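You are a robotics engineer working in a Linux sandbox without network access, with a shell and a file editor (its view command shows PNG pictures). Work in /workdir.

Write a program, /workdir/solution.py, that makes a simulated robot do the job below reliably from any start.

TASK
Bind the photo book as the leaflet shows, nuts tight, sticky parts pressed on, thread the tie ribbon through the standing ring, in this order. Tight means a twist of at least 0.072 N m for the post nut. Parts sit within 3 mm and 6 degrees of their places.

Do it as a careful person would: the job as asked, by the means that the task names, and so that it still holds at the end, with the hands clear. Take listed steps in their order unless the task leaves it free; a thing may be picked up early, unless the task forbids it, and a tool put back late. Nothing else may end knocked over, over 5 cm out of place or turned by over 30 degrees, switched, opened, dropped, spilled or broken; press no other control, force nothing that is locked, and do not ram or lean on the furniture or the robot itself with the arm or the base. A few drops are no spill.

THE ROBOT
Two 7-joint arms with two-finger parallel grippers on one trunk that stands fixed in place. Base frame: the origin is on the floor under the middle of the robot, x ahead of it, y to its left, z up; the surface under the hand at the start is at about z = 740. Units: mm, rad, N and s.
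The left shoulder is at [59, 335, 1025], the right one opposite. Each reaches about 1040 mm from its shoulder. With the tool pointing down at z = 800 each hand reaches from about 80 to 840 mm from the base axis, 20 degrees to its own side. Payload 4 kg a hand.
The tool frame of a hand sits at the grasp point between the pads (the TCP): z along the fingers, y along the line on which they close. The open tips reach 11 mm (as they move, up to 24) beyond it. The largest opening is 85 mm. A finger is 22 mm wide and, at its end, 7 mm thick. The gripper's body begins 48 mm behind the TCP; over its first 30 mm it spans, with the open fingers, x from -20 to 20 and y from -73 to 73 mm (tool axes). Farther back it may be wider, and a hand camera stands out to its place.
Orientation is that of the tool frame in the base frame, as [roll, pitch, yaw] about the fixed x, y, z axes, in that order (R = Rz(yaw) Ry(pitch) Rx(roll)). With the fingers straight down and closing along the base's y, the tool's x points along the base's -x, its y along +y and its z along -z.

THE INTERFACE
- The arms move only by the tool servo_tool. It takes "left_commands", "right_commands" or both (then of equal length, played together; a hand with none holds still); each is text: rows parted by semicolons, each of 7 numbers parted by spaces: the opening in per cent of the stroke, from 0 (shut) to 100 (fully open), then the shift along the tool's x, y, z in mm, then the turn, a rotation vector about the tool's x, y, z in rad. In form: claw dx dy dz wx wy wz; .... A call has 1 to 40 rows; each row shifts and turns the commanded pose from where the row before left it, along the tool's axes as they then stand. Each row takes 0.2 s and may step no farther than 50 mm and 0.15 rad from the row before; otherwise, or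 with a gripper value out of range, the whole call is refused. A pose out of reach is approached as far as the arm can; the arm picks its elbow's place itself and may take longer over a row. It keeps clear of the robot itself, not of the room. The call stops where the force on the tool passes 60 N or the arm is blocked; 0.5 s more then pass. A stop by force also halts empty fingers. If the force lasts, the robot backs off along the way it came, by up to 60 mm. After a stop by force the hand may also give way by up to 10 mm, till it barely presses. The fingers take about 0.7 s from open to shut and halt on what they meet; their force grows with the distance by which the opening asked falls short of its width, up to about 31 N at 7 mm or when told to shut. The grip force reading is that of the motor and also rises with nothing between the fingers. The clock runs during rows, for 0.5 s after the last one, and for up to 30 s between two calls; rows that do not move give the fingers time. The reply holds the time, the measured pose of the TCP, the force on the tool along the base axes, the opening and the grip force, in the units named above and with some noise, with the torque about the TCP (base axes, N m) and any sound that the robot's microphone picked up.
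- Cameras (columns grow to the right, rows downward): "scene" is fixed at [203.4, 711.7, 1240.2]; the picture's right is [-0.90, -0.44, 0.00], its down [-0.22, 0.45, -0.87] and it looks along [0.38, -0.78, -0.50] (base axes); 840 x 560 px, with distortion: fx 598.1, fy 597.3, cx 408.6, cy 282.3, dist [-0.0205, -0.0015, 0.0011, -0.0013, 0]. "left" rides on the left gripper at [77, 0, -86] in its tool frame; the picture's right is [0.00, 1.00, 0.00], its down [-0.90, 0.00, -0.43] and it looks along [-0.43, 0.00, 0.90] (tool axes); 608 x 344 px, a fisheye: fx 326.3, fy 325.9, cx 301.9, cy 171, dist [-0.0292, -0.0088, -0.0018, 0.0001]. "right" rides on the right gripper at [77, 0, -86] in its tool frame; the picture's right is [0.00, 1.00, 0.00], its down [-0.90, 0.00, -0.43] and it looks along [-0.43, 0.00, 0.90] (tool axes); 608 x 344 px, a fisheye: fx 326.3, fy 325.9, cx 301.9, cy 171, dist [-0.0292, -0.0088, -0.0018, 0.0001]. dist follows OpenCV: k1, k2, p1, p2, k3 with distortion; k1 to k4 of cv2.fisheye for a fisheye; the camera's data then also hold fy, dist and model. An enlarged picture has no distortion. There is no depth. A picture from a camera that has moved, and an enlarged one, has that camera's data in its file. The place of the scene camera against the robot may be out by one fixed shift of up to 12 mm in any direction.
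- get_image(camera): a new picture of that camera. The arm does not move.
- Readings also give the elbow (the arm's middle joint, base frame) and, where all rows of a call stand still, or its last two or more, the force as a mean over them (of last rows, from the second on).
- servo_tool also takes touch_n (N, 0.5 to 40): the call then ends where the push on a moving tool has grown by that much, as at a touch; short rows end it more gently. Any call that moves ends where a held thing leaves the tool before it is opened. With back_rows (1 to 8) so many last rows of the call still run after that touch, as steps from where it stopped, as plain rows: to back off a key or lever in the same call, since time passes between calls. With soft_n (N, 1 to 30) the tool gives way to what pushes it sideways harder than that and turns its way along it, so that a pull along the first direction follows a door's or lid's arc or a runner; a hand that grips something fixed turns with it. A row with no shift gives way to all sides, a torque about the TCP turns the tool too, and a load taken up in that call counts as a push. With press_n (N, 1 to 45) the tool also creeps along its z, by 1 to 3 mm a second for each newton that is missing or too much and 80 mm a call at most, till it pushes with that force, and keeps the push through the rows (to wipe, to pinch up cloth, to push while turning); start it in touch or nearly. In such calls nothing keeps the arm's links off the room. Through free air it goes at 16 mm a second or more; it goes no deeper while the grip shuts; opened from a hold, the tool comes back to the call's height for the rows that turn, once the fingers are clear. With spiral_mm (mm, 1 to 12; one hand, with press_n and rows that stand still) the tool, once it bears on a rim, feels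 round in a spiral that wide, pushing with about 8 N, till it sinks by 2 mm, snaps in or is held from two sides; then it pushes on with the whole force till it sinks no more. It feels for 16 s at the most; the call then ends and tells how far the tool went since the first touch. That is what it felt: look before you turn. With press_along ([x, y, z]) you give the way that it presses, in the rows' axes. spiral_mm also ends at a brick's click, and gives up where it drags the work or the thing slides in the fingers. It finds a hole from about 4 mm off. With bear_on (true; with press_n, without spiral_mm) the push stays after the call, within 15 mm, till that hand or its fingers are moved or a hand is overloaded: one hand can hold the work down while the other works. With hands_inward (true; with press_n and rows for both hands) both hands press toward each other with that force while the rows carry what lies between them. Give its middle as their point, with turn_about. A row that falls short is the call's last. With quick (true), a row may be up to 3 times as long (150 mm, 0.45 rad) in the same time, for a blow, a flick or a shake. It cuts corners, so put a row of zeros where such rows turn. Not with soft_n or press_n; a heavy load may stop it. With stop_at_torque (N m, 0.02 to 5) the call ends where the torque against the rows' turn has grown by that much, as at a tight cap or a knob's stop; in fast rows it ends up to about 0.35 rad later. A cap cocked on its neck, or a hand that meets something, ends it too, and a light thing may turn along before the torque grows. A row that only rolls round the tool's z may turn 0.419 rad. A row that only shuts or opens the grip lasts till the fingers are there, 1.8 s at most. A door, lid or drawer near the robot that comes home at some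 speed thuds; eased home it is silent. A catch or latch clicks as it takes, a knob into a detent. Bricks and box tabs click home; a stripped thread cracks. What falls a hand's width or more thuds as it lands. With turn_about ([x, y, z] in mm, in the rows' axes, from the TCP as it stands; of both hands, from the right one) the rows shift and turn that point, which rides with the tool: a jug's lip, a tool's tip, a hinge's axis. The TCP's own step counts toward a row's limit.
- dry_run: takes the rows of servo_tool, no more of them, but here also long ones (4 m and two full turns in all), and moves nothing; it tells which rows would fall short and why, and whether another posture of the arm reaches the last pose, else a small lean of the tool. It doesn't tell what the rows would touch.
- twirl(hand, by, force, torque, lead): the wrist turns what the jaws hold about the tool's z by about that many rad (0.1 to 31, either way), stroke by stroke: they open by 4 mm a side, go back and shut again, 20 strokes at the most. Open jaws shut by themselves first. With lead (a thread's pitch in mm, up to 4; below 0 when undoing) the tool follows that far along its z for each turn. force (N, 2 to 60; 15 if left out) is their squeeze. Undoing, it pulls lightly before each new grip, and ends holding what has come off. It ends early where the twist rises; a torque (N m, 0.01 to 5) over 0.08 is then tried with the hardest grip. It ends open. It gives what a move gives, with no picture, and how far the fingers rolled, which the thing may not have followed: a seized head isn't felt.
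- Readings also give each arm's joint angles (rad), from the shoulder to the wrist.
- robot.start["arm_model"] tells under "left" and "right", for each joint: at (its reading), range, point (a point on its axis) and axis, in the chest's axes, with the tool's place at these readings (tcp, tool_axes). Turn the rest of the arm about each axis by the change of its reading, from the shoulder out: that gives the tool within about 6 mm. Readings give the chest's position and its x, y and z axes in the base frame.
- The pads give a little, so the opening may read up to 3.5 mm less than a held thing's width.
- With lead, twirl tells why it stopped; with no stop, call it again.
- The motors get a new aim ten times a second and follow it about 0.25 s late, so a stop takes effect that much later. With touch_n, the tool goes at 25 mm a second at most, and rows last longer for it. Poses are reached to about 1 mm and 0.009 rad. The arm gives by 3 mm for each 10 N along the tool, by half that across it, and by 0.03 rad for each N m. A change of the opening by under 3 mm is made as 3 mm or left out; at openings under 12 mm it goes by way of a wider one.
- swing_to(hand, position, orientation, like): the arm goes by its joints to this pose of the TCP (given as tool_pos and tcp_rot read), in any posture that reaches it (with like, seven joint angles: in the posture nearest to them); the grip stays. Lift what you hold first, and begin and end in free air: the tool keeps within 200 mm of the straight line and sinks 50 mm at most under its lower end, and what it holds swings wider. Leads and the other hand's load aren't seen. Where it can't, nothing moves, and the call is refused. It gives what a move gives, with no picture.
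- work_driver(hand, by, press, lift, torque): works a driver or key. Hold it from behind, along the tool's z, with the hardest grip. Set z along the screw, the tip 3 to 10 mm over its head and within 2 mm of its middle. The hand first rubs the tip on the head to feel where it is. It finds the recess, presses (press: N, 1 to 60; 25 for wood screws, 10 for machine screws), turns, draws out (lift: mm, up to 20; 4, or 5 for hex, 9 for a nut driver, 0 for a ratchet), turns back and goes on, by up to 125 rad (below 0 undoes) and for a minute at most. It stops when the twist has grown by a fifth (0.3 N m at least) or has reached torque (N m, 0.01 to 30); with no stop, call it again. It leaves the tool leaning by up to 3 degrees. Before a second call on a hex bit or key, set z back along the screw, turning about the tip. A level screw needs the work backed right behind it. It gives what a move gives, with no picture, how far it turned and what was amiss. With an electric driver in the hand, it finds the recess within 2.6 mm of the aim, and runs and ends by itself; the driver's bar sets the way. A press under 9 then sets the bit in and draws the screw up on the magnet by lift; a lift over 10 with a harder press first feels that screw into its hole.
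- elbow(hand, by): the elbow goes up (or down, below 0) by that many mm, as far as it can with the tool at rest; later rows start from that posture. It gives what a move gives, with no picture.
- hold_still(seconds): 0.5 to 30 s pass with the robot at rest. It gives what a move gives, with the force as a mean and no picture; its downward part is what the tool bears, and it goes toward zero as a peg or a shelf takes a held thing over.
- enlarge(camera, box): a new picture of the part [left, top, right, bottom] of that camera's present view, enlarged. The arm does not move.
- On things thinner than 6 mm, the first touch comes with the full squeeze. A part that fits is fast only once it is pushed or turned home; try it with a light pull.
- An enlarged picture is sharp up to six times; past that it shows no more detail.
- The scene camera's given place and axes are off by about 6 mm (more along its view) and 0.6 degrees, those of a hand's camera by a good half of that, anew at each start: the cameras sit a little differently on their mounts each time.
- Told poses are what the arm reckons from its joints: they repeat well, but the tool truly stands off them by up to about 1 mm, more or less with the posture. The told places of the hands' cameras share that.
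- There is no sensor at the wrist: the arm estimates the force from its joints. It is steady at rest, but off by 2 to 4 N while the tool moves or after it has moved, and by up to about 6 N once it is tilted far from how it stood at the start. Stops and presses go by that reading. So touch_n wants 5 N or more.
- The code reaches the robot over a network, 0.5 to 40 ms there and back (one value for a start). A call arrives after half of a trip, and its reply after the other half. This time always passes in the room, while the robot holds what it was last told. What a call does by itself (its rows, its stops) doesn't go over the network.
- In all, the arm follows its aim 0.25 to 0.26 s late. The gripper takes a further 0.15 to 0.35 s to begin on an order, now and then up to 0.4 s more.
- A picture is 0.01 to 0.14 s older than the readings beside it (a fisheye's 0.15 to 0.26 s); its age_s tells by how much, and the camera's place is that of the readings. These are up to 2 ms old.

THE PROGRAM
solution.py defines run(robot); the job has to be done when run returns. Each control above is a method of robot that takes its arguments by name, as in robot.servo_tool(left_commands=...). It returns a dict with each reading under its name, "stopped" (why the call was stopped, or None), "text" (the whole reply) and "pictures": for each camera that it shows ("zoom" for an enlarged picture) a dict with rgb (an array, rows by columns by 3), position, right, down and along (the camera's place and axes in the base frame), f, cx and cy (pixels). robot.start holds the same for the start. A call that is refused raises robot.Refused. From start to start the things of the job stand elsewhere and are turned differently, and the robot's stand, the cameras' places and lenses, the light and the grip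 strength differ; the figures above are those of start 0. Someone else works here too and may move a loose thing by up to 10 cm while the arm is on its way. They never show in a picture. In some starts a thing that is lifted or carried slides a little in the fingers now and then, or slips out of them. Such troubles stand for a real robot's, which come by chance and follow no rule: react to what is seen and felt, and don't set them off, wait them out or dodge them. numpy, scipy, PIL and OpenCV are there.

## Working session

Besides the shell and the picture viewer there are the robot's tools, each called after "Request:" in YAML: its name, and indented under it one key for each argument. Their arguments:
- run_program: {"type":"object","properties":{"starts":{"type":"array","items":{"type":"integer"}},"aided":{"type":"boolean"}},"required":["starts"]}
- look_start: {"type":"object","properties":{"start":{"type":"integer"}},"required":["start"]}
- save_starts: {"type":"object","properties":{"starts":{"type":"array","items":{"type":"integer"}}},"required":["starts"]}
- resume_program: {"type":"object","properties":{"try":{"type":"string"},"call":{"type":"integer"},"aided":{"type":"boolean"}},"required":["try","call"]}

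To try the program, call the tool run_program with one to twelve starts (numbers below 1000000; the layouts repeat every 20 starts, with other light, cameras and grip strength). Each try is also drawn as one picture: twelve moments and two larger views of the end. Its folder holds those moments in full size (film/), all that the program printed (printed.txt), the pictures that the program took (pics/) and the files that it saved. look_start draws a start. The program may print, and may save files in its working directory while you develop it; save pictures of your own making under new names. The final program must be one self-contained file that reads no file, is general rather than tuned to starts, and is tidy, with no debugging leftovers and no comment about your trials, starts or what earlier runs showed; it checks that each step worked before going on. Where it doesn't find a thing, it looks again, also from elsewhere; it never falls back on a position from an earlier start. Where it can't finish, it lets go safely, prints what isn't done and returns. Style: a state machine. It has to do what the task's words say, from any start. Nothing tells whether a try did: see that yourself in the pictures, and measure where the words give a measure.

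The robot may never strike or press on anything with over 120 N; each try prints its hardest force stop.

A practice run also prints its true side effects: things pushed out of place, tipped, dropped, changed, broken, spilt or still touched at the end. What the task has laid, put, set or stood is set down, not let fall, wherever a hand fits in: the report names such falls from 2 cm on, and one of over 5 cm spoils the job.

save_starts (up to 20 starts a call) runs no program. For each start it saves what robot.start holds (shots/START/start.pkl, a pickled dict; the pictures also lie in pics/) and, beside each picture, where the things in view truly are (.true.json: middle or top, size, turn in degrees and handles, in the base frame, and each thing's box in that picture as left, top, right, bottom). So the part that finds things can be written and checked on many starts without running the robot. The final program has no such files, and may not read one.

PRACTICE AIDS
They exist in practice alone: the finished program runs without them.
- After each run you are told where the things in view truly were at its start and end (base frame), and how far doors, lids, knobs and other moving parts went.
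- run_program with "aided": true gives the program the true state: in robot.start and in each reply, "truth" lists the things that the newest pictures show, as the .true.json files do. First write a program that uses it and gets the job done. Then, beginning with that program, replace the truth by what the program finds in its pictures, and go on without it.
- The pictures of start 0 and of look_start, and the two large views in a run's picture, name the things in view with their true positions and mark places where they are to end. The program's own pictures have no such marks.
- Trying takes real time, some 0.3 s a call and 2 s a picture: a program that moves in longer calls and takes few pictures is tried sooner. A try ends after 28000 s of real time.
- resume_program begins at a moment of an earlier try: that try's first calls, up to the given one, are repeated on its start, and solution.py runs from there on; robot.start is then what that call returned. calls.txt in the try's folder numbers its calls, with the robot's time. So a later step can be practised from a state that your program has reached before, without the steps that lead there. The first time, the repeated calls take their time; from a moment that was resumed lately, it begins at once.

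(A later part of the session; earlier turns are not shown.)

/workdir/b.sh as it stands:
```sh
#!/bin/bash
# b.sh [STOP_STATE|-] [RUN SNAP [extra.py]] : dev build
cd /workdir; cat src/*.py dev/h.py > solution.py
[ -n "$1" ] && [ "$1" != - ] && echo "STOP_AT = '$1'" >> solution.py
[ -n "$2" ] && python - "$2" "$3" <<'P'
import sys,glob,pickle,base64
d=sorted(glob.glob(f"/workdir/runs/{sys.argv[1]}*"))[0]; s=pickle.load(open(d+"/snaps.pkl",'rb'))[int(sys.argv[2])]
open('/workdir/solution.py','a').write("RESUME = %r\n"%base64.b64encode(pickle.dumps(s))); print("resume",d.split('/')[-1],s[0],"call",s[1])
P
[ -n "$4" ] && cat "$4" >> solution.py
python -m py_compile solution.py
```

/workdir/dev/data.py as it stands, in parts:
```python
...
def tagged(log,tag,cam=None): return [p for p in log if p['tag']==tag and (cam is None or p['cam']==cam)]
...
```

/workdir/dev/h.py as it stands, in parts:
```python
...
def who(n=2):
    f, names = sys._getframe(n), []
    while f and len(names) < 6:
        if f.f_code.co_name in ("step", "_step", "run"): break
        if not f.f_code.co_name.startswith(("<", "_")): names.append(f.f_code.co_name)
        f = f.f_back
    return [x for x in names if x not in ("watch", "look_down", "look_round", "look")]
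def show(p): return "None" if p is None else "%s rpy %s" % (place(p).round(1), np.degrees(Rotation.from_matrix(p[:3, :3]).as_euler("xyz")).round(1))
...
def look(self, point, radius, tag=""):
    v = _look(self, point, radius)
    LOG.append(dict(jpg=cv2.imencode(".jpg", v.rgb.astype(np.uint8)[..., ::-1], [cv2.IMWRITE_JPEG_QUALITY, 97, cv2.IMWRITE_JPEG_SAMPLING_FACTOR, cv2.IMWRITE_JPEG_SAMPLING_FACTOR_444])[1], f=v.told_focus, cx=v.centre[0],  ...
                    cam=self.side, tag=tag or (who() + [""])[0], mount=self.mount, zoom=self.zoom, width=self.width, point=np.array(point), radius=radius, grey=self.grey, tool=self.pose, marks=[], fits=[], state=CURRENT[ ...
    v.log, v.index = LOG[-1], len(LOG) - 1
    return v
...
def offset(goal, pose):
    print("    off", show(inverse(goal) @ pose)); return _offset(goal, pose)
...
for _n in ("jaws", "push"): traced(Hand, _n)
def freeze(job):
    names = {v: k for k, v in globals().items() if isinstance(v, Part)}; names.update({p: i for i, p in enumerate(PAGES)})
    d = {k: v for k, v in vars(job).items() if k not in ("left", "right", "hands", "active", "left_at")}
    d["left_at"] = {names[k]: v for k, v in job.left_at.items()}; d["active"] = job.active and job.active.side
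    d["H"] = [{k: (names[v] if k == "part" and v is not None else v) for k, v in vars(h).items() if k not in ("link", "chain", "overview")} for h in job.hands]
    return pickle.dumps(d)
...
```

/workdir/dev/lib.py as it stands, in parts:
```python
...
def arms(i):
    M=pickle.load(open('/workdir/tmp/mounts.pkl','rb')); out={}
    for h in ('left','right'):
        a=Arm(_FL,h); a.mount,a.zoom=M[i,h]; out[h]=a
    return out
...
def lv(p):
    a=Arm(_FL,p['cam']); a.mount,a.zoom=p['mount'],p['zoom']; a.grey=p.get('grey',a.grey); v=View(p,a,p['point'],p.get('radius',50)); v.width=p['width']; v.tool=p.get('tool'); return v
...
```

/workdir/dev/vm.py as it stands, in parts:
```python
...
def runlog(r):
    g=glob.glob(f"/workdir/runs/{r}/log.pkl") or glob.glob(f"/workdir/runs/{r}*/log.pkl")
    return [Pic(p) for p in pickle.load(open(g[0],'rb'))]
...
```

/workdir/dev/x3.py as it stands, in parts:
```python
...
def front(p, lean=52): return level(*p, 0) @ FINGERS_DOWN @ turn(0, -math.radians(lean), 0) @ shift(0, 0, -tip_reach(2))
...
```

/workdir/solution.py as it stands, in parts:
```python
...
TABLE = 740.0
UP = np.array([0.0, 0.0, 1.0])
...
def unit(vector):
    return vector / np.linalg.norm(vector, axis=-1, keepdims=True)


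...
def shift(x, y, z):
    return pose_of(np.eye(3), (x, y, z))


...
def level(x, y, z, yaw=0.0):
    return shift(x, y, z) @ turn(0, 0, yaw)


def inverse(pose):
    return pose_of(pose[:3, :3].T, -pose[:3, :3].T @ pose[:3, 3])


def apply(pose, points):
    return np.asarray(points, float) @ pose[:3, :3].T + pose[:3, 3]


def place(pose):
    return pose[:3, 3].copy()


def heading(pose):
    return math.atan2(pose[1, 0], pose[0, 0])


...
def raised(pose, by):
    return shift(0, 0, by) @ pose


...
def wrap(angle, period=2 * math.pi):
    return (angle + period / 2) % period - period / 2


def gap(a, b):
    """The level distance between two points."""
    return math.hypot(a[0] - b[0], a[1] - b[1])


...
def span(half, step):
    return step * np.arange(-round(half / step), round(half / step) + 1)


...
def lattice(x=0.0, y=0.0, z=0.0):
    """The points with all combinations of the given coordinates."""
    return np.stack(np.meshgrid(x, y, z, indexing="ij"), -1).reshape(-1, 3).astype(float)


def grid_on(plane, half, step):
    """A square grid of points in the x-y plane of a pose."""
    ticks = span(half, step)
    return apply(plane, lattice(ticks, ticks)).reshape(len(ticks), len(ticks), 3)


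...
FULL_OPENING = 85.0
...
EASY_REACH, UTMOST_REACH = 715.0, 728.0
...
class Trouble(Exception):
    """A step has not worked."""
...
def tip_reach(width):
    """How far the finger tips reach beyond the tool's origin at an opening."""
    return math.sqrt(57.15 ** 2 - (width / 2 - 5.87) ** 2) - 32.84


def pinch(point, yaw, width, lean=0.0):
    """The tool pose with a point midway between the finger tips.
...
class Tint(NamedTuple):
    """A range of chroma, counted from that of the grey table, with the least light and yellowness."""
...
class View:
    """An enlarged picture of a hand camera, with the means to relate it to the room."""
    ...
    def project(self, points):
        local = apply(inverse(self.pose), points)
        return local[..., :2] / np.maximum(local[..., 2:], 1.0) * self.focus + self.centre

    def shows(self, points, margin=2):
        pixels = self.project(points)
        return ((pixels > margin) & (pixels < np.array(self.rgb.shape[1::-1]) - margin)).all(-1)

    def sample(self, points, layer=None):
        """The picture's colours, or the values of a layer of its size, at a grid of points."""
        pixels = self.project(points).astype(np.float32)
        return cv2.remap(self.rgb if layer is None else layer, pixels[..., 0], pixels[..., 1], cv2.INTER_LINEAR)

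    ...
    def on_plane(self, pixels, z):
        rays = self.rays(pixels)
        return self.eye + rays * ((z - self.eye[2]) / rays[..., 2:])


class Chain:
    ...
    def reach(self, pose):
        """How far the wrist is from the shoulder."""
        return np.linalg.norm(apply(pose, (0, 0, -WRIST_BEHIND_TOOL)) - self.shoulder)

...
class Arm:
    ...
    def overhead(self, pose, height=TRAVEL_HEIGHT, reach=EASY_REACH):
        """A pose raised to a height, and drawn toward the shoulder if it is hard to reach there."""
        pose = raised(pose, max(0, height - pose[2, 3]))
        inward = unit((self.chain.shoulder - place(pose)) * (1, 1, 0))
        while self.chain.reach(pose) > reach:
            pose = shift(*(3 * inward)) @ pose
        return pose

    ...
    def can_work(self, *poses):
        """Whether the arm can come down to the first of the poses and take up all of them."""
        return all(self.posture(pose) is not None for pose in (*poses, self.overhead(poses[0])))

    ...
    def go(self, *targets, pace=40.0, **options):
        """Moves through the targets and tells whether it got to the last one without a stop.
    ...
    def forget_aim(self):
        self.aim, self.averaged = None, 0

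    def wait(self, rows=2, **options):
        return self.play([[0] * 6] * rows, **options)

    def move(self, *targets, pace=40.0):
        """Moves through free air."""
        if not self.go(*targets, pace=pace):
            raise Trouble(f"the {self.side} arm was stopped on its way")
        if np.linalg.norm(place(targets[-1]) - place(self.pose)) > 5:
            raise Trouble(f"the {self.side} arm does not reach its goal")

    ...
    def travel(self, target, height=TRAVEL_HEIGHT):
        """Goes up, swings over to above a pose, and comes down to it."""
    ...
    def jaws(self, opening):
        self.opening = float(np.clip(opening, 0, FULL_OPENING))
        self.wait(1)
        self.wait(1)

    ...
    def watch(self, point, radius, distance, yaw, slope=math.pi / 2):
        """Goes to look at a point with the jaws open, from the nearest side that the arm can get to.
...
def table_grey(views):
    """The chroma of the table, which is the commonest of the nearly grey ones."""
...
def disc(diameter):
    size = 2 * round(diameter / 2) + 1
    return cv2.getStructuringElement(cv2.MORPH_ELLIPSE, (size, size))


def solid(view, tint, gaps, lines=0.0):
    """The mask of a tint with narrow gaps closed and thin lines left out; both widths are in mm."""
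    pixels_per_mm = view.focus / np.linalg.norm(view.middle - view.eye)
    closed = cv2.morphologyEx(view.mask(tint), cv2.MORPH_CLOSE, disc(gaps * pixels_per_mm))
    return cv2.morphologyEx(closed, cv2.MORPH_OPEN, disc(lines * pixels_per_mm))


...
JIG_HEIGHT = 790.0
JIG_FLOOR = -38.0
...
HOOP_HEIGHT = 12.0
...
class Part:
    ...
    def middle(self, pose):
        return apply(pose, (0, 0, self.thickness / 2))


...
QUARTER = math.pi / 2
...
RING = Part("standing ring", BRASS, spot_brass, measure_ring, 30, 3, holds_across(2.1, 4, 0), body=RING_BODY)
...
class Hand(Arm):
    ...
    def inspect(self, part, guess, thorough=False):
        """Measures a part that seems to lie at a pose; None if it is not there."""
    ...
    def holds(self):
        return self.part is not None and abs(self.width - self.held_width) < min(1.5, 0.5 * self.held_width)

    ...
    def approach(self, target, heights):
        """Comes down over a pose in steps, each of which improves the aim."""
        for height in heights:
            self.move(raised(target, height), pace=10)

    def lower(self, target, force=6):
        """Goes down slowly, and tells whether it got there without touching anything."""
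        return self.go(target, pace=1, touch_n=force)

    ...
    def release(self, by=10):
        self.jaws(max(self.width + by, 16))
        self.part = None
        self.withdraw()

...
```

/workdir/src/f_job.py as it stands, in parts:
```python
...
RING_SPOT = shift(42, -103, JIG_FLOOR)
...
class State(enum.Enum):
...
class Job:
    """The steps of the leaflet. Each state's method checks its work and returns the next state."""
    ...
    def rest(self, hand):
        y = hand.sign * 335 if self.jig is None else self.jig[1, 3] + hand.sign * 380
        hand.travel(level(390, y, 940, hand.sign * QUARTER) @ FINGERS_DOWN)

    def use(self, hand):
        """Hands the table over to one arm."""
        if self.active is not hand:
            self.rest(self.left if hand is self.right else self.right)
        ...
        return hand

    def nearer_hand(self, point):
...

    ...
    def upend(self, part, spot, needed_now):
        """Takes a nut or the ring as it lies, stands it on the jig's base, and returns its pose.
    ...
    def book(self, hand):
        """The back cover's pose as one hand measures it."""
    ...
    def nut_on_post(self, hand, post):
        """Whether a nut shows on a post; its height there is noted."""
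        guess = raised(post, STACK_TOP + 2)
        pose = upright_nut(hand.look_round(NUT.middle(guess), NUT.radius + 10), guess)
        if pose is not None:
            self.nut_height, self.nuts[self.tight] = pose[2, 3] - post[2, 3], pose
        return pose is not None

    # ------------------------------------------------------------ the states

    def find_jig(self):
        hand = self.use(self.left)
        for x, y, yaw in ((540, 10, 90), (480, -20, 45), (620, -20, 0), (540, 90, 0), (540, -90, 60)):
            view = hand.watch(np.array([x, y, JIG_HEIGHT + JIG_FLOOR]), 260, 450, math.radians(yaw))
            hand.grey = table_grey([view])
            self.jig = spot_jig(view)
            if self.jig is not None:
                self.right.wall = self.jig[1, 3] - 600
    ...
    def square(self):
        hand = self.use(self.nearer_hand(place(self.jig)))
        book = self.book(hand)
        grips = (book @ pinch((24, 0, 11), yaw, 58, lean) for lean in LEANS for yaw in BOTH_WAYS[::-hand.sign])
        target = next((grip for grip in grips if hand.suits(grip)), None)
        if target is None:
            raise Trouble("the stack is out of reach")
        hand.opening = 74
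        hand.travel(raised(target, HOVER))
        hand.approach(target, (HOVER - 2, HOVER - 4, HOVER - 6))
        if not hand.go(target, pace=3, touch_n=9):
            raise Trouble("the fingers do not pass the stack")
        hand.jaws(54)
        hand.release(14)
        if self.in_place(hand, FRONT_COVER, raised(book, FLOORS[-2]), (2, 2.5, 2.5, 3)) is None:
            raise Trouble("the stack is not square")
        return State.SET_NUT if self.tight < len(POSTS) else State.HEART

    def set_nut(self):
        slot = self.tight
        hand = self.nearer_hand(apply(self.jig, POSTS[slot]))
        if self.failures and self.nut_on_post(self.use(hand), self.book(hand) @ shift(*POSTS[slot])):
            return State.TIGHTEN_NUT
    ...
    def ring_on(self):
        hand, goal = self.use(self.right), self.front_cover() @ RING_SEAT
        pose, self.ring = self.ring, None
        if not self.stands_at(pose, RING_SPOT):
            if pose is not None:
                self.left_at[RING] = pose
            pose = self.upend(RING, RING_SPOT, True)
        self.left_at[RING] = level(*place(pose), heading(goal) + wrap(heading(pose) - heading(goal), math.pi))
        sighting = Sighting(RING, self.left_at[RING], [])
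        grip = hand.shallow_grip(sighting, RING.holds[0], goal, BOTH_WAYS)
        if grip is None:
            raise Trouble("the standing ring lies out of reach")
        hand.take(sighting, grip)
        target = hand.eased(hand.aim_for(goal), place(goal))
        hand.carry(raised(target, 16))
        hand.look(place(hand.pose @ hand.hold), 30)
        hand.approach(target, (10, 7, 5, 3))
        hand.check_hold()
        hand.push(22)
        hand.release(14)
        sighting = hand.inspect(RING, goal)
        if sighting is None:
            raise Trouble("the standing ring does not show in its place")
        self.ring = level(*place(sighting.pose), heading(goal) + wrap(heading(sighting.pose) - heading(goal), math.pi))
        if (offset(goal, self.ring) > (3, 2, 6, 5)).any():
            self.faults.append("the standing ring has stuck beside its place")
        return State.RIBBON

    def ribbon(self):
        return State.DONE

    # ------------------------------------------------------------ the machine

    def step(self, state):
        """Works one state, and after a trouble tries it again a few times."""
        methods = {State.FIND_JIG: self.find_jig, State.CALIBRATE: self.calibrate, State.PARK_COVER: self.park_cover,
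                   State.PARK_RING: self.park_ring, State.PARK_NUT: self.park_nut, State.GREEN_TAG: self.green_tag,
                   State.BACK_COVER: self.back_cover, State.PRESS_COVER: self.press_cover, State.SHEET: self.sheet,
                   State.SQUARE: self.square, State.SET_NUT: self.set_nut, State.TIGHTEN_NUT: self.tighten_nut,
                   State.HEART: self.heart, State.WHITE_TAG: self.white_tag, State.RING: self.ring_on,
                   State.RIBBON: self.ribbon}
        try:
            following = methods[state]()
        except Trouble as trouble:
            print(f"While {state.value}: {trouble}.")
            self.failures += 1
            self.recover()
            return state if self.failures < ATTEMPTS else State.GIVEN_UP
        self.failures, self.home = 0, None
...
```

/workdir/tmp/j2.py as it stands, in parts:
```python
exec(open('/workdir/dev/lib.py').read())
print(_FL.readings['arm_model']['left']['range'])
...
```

View /workdir/tmp/a.png

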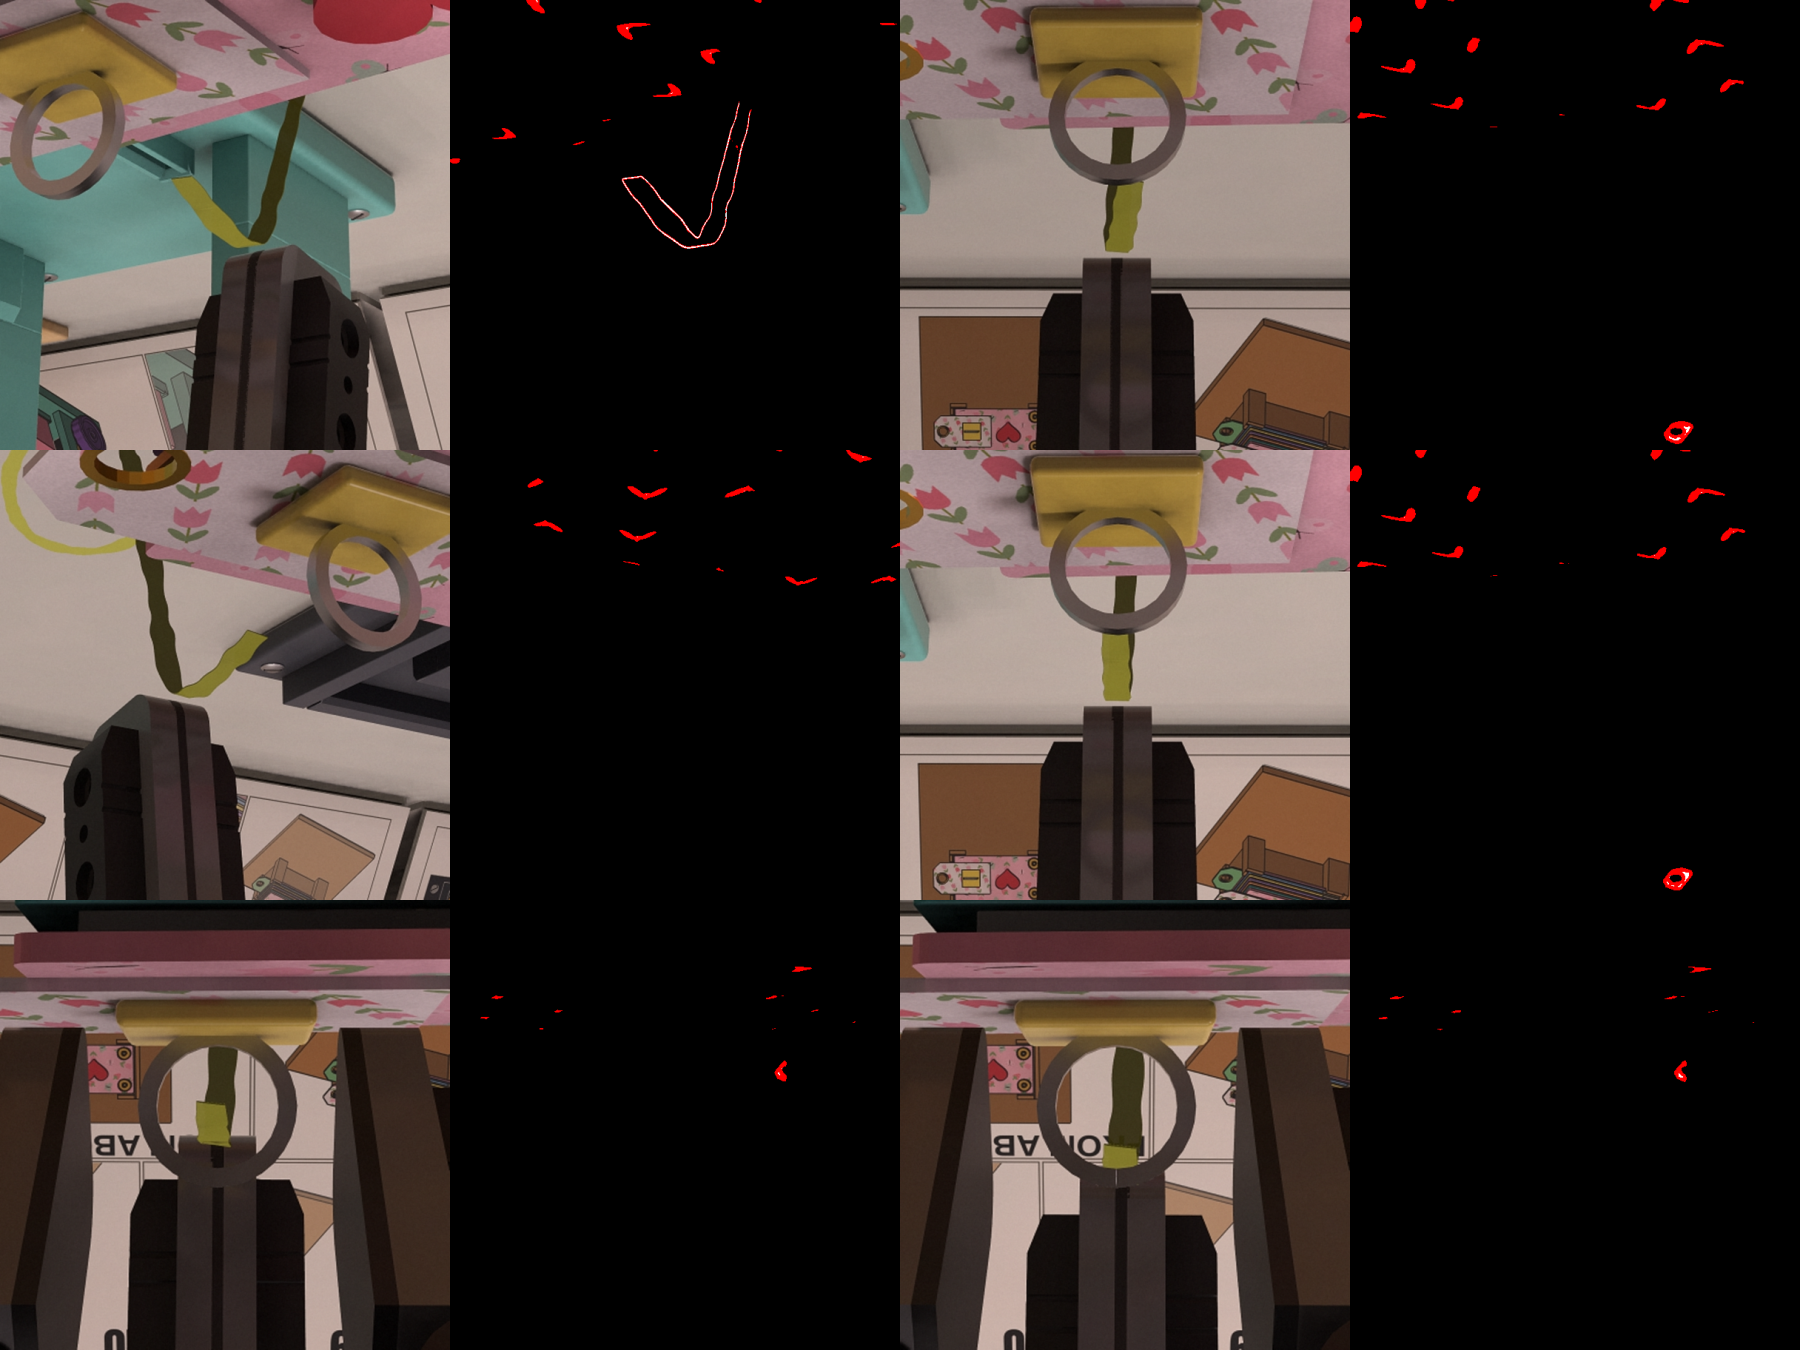

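```bash
cd /workdir; cat > src/e_ribbon.py <<'E'
# ---------------------------------------------------------------- the ribbon

RIBBON = Tint((-0.3, 0.06), (-9.0, -0.3))
FREE_END = 22.0
PAD_HALF_WIDTH = 11.0
PICKING_LEANS = np.radians([18, 20, 22])
GIVING_LEANS = np.radians(np.arange(-12, 11))
LEAN_BETWEEN_HANDS = math.radians(42)


def corner_at(point, lean):
    """The tool pose with the lowest corner of the shut pads at a point, and the camera on the -x side."""
    return pinch(point, 0, 0, lean) @ shift(PAD_HALF_WIDTH, 0, 0)


def ribbon_ends(view):
    """Where a ribbon that lies on the table can be taken near an end, with x pointing to that end."""
    points = grid_on(level(*view.middle[:2], TABLE), 1.1 * view.radius, 0.7)
    points = points[view.sample(points, solid(view, RIBBON, 1, 1.5)) > 0.5]
    ends = []
    for point in points[::3]:
        close = points[np.linalg.norm(points - point, axis=1) < 10]
        lopsided = np.linalg.norm(point - close.mean(0))
        if lopsided > 3.8 and 50 < len(close) < 130:
            ends.append((lopsided, point))
    grips = []
    for _, end in sorted(ends, key=lambda pair: -pair[0]):
        distances = np.linalg.norm(points - end, axis=1)
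        stretch = points[abs(distances - FREE_END) < 2]
        if len(stretch) < 15 or np.ptp(stretch, axis=0).max() > 9 or not view.shows(2 * end - stretch.mean(0)):
            continue
        way = points[distances < 6].mean(0) - stretch.mean(0)
        if all(gap(place(grip), stretch.mean(0)) > 10 for grip in grips):
            grips.append(level(*stretch.mean(0), math.atan2(way[1], way[0])))
    return grips


def on_ribbon(views, frame, points):
    """Those of the points of a frame that lie on the ribbon in all views."""
    for view in views:
        pixels_per_mm = view.focus / np.linalg.norm(view.middle - view.eye)
        mask = cv2.dilate(view.mask(RIBBON), disc(1.6 * pixels_per_mm))
        points = points[ndimage.map_coordinates(mask, view.project(apply(frame, points)).T[::-1], order=0) > 0.5]
    return points


class Threading:
    """One hand pushes the ribbon's end through the hoop from behind, and the other draws it on.

    Places are given in the hoop's frame, whose x points to the robot. The taker leans back so far
    that its camera looks through the hoop.
    """

    def __init__(self, giver, taker, hoop):
        self.giver, self.taker, self.hoop = giver, taker, hoop
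        self.source = None
        self.leans = [lean for lean in GIVING_LEANS if giver.chain.reach(self.giving((-30, 0, 8), lean)) < UTMOST_REACH]
        if not self.leans:
            raise Trouble("the standing ring is out of reach")

    def giving(self, point, lean):
        return self.hoop @ corner_at(point, lean)

    def taking(self, point, lean=math.radians(45)):
        return self.hoop @ pinch(point, math.pi, 0, -lean)

    def corner(self):
        return apply(inverse(self.hoop) @ self.giver.pose, (-PAD_HALF_WIDTH, 0, tip_reach(0)))

    def survey(self, sides):
        """The points of the ribbon's free end, as the taker sees it from several sides."""
        taker, corner, views = self.taker, self.corner(), []
        for aside in sides:
            taker.move(self.taking((45, -taker.sign * aside, 40)))
            taker.wait()
            views.append(taker.look(apply(self.hoop, corner + (12, 0, -5)), 32))
        cone = lattice(np.arange(3, 40, 0.5), span(14, 0.5), np.arange(-28, 16, 0.5))
        cone = cone[(abs(cone[:, 1]) < 3 + 0.5 * cone[:, 0]) & (cone[:, 2] > -5 - 1.5 * cone[:, 0])]
        return on_ribbon(views, self.hoop, corner + cone)

    def pick(self, end):
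        """Pinches the ribbon off the table, and lifts it to behind the hoop."""
        giver = self.giver
        grips = (end @ corner_at((0, 0, 0), lean) for lean in PICKING_LEANS)
        target = next((grip for grip in grips if giver.chain.reach(grip) < UTMOST_REACH and giver.can_work(grip)), None)
        if target is None:
            raise Trouble("the ribbon's end lies out of reach")
        giver.opening = 15
        giver.travel(raised(target, 20))
        giver.approach(target, (10, 6, 4))
        if giver.lower(raised(target, -8), 5) or giver.pose[2, 3] > target[2, 3] + 4:
            raise Trouble("the fingers do not touch the table at the ribbon")
        giver.wait(4, press_n=8)
        giver.opening = 0
        giver.wait(8, press_n=8)
        giver.forget_aim()
        self.source = target
        giver.go(raised(target, 25), pace=5)
        self.taker.opening = 0
        self.taker.travel(self.taking((70, 0, 40)))
        behind = self.giving((-45, 0, 15), min(self.leans, key=lambda lean: abs(lean - 0.12)))
        giver.move(giver.overhead(giver.pose, behind[2, 3]), giver.overhead(behind, 0), pace=12)

    def insert(self):
        """Levels the free end and pushes it through the hoop. Tells the giver's lean and where the end shows."""
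        giver, corner = self.giver, self.corner()
        points = self.survey((-50, 45, 130))
        lengths = np.linalg.norm(points - corner, axis=1)
        if len(points) < 200 or lengths.min() > 8 or not 16 < np.percentile(lengths, 98) < 36:
            raise Trouble("no free end of the right length shows at the fingers")
        root, tip = points[lengths < lengths.min() + 4].mean(0), points[lengths > np.percentile(lengths, 98) - 2].mean(0)
        tool = inverse(self.hoop) @ giver.pose
        wanted = math.asin(-tool[0, 2]) + math.asin(unit(tip - root)[2])
        lean = min(self.leans, key=lambda choice: abs(choice - wanted))
        root, tip = apply(corner_at((0, 0, 0), lean) @ inverse(tool), (root, tip))
        ahead, home = np.array([-6, 0, 0]) - tip, np.array([-4.5, -root[1], 0.5 - root[2]])
        giver.move(self.giving(ahead - (6, 0, 0), lean), pace=6)
        giver.move(self.giving(ahead, lean), pace=2)
        if not giver.go(self.giving(ahead + (8, 0, 0), lean), self.giving(home, lean), pace=2, touch_n=6):
            raise Trouble("the fingers meet something behind the standing ring")
        points = self.survey((130, 45, -50))
        through = points[(points[:, 0] > 11) & (points[:, 0] < 16)]
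        if len(through) < 30:
            raise Trouble("the ribbon's end has not come through the standing ring")
        return lean, through.mean(0)

    def hand_over(self, lean, end):
        giver, taker = self.giver, self.taker
        lean = max(lean, 0) + LEAN_BETWEEN_HANDS
        tips = np.array([10, np.clip(end[1], -3, 3), np.clip(end[2] - 1, -1, 8)])
        taker.opening = 22
        taker.move(self.taking(tips + (30, 0, 6), lean), pace=20)
        taker.move(self.taking(tips + (12, 0, 1), lean), pace=5)
        if not taker.go(self.taking(tips, lean), pace=2, touch_n=7):
            raise Trouble("the fingers meet something before the standing ring")
        taker.jaws(0)
        if taker.width > 1.2:
            raise Trouble("the fingers have shut on the standing ring")
        giver.jaws(18)
        self.source = None
        giver.move(shift(*(-8 * self.hoop[:3, 0] + 12 * UP)) @ giver.pose, giver.overhead(giver.pose, UTMOST_REACH + 190), pace=10)
        return lean

    def draw(self, lean, floor):
        """Draws half of the ribbon through, and lays its end down on a floor in front."""
        taker, depth = self.taker, floor - self.hoop[2, 3]
        taker.move(self.taking((45, 0, 3), lean), pace=4)
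        taker.move(self.taking((90, 0, 0), lean / 2), self.taking((125, 0, -15), 0), self.taking((118, 0, depth + 5), 0), pace=6)
        taker.release(16)

    def break_off(self):
        """Takes the taker away, and has the giver lay down what it holds."""
        giver, taker = self.giver, self.taker
        if self.source is not None or taker.opening < FULL_OPENING:
            taker.jaws(22)
            taker.go(shift(*(35 * self.hoop[:3, 0] + 25 * UP)) @ taker.pose, pace=8)
        if self.source is not None:
            giver.go(shift(*(-35 * self.hoop[:3, 0])) @ giver.pose, pace=5)
            beyond = giver.overhead(shift(*(40 * self.source[:3, 0] + 45 * UP)) @ self.source, 0)
            giver.go(giver.overhead(beyond, giver.pose[2, 3]), beyond, raised(self.source, 3), pace=10)
            giver.release(16)
E
python - <<'E'
def sub(f,a,b):
    s=open(f).read(); assert s.count(a)>=1,(f,a); open(f,'w').write(s.replace(a,b,1))
F='src/f_job.py'
sub('src/e_ribbon.py',"giver.overhead(giver.pose, UTMOST_REACH + 190)","giver.overhead(giver.pose)")
sub(F,'''    def ribbon(self):
        return State.DONE
''','''    def ribbon(self):
        hoop = self.ring @ level(0, 0, HOOP_HEIGHT, -QUARTER)
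        giver = self.use(self.nearer_hand(place(hoop)))
        taker = self.left if giver is self.right else self.right
        if self.failures and self.is_threaded(giver, hoop):
            return State.DONE
        threading = Threading(giver, taker, hoop)
        try:
            threading.pick(self.ribbon_end(giver))
            lean = threading.hand_over(*threading.insert())
            self.use(taker)
            threading.draw(lean, JIG_HEIGHT + JIG_FLOOR)
        except Trouble:
            threading.break_off()
            self.rest(taker)
            raise
        if not self.is_threaded(taker, hoop):
            raise Trouble("the ribbon does not run through the standing ring")
        return State.DONE
''')
sub(F,'''    # ------------------------------------------------------------ the states
''','''    def ribbon_end(self, hand):
        """Where to take the ribbon: at the free end behind the jig that points most nearly to the robot."""
        for x, y, yaw in ((0, 135, 180), (0, 200, 150), (-90, 140, 120), (90, 140, 180), (0, 110, 90)):
            try:
                view = hand.watch(apply(self.jig, (x, y, TABLE - JIG_HEIGHT)), 100, 250, hand.sign * math.radians(yaw))
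            except OutOfSight:
                continue
            ends = [end for end in ribbon_ends(view) if (inverse(self.jig) @ end)[1, 3] > 85]
            if ends:
                return min(ends, key=lambda end: 100 * end[0, 0] + gap(place(end), hand.chain.shoulder))
        raise Trouble("no end of the ribbon is to be seen")

    def is_threaded(self, hand, hoop):
        """Whether the ribbon shows low in the hoop, just behind it, and well in front of it."""
        views = [self.use(hand).watch(apply(hoop, (20, 0, -10)), 60, 230, hand.sign * yaw, math.radians(55)) for yaw in (0.1, 1.0)]
        inside = np.arange(-10, 1, 0.5)
        blocks = [lattice(x + span(2, 0.5), span(6, 0.5), inside) for x in (-8, 8)] + [lattice(50 + span(4, 1), span(30, 1), np.arange(-84, 0))]
        return all(len(on_ribbon(views, hoop, block)) > 20 for block in blocks)

    # ------------------------------------------------------------ the states
''')
sub(F,'''        hand.look(place(hand.pose @ hand.hold), 30)
''','')
sub(F,'''        hand.release(14)
        sighting = hand.inspect(RING, goal)
        if sighting is None:
            raise Trouble("the standing ring does not show in its place")
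        self.ring = level(*place(sighting.pose), heading(goal) + wrap(heading(sighting.pose) - heading(goal), math.pi))
        if (offset(goal, self.ring) > (3, 2, 6, 5)).any():
            self.faults.append("the standing ring has stuck beside its place")
        return State.RIBBON
''','''        self.left_at[RING] = goal
        hand.release(14)
        sighting = hand.inspect(RING, goal)
        if sighting is None:
            raise Trouble("the standing ring does not show in its place")
        pose = level(*place(sighting.pose)[:2], goal[2, 3], heading(goal) + wrap(heading(sighting.pose) - heading(goal), math.pi))
        if (offset(goal, pose) > (2.6, 2, 5.5, 5)).any():
            raise Trouble("the standing ring has stuck beside its place")
        self.ring = pose
        return State.RIBBON
''')
s=open('dev/h.py').read()
s=s.replace("def freeze(job):",'''_onr = on_ribbon
def on_ribbon(views, frame, points):
    p = _onr(views, frame, points)
    for v in views: v.log["marks"].append(v.project(apply(frame, p[::max(1, len(p) // 150)]))); v.log["frame"] = frame
    print("    ribbon", [v.index for v in views], "/".join(who()[:2]), len(p), *((p.min(0), p.max(0)) if len(p) else ()))
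    return p
_ends = ribbon_ends
def ribbon_ends(view):
    e = _ends(view); print("    ends", view.index, [show(x) for x in e])
    view.log["marks"].append(view.project(np.array([apply(x, (d, 0, 0)) for x in e for d in (0, 10, 22)]).reshape(-1, 3))); return e
_over = Threading.hand_over
def hand_over(self, lean, end):
    print("    over lean %.0f" % np.degrees(lean), end, "corner", self.corner()); return _over(self, lean, end)
Threading.hand_over = hand_over
def freeze(job):''')
open('dev/h.py','w').write(s)
E
cat > dev/x6.py <<'E'
# short job: ring on the back cover, then the ribbon
def _park_ring(self):
    self.ring = self.upend(RING, RING_SPOT, True); return State.BACK_COVER
def _press_cover(self):
    self.front = raised(self.book(self.right), -1.5); return State.RING
Job.park_ring, Job.press_cover = _park_ring, _press_cover
E
cat > tmp/r1.py <<'E'
exec(open('/workdir/dev/lib.py').read())
for i in range(0,20,3):
    S=survey(i); p=tagged(S,'ribbon')[0]; a=arms(i)[p['cam']]
    v=View(p,a,np.zeros(3),100); a.grey=table_grey([v]); v.middle=v.on_plane([304,304],740); v.radius=130
    t=time.time(); print(i,[show(e) for e in ribbon_ends(v)],round(time.time()-t,2))
L=runlog('032'); V=[lv(L[i]) for i in (1,2,3)]
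g=table_grey(V); print(g)
for v in V: v.arm.grey=g; v.middle=np.array([670,-129,830.])
hoop=level(636.2,-128.9,832.5,math.pi); corner=apply(inverse(hoop),(686,-129.5,832.5))
cone = lattice(np.arange(3, 40, 0.5), span(14, 0.5), np.arange(-28, 16, 0.5))
cone = cone[(abs(cone[:, 1]) < 3 + 0.5 * cone[:, 0]) & (cone[:, 2] > -5 - 1.5 * cone[:, 0])]
t=time.time();P=on_ribbon(V,hoop,corner+cone); print(len(P),time.time()-t); l=np.linalg.norm(P-corner,axis=1)
print(corner,l.min(),np.percentile(l,98),P[l<l.min()+4].mean(0)-corner,P[l>np.percentile(l,98)-2].mean(0)-corner)
for lean in (0.1,-0.1): print(math.asin(-corner_at((0,0,0),lean)[0,2]), apply(corner_at((0,0,0),lean),(-31,0,24)))
E
python tmp/r1.py; ./b.sh - && cat dev/x6.py >> solution.py
```

```text
0 ['[663.4  -28.17 740.  ] rpy [  0.     0.   179.99]', '[653.57 -60.3  740.  ] rpy [   0.      0.   -179.67]'] 0.17
3 ['[713.15  69.89 740.  ] rpy [   0.      0.   -179.05]'] 0.16
6 ['[663.03 -30.97 740.  ] rpy [   0.      0.   -179.27]'] 0.15
9 ['[704.45 -61.7  740.  ] rpy [   0.      0.   -179.81]', '[714.25 -29.5  740.  ] rpy [  0.     0.   179.95]'] 0.14
12 ['[611.89 -26.7  740.  ] rpy [  0.     0.   179.91]'] 0.09
15 ['[762.68  17.9  740.  ] rpy [   0.      0.   -179.97]'] 0.1
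18 [] 0.09
[ 0.09 -0.05]
4097 0.09683871269226074
[-49.8   0.6   0. ] 3.0 24.25984320202495 [ 4.48 -0.94 -0.42] [24.39 -3.79 -3.72]
0.09999999999999988 [19.9   0.   -1.99]
-0.10000000000000013 [19.9  0.   2. ]
```

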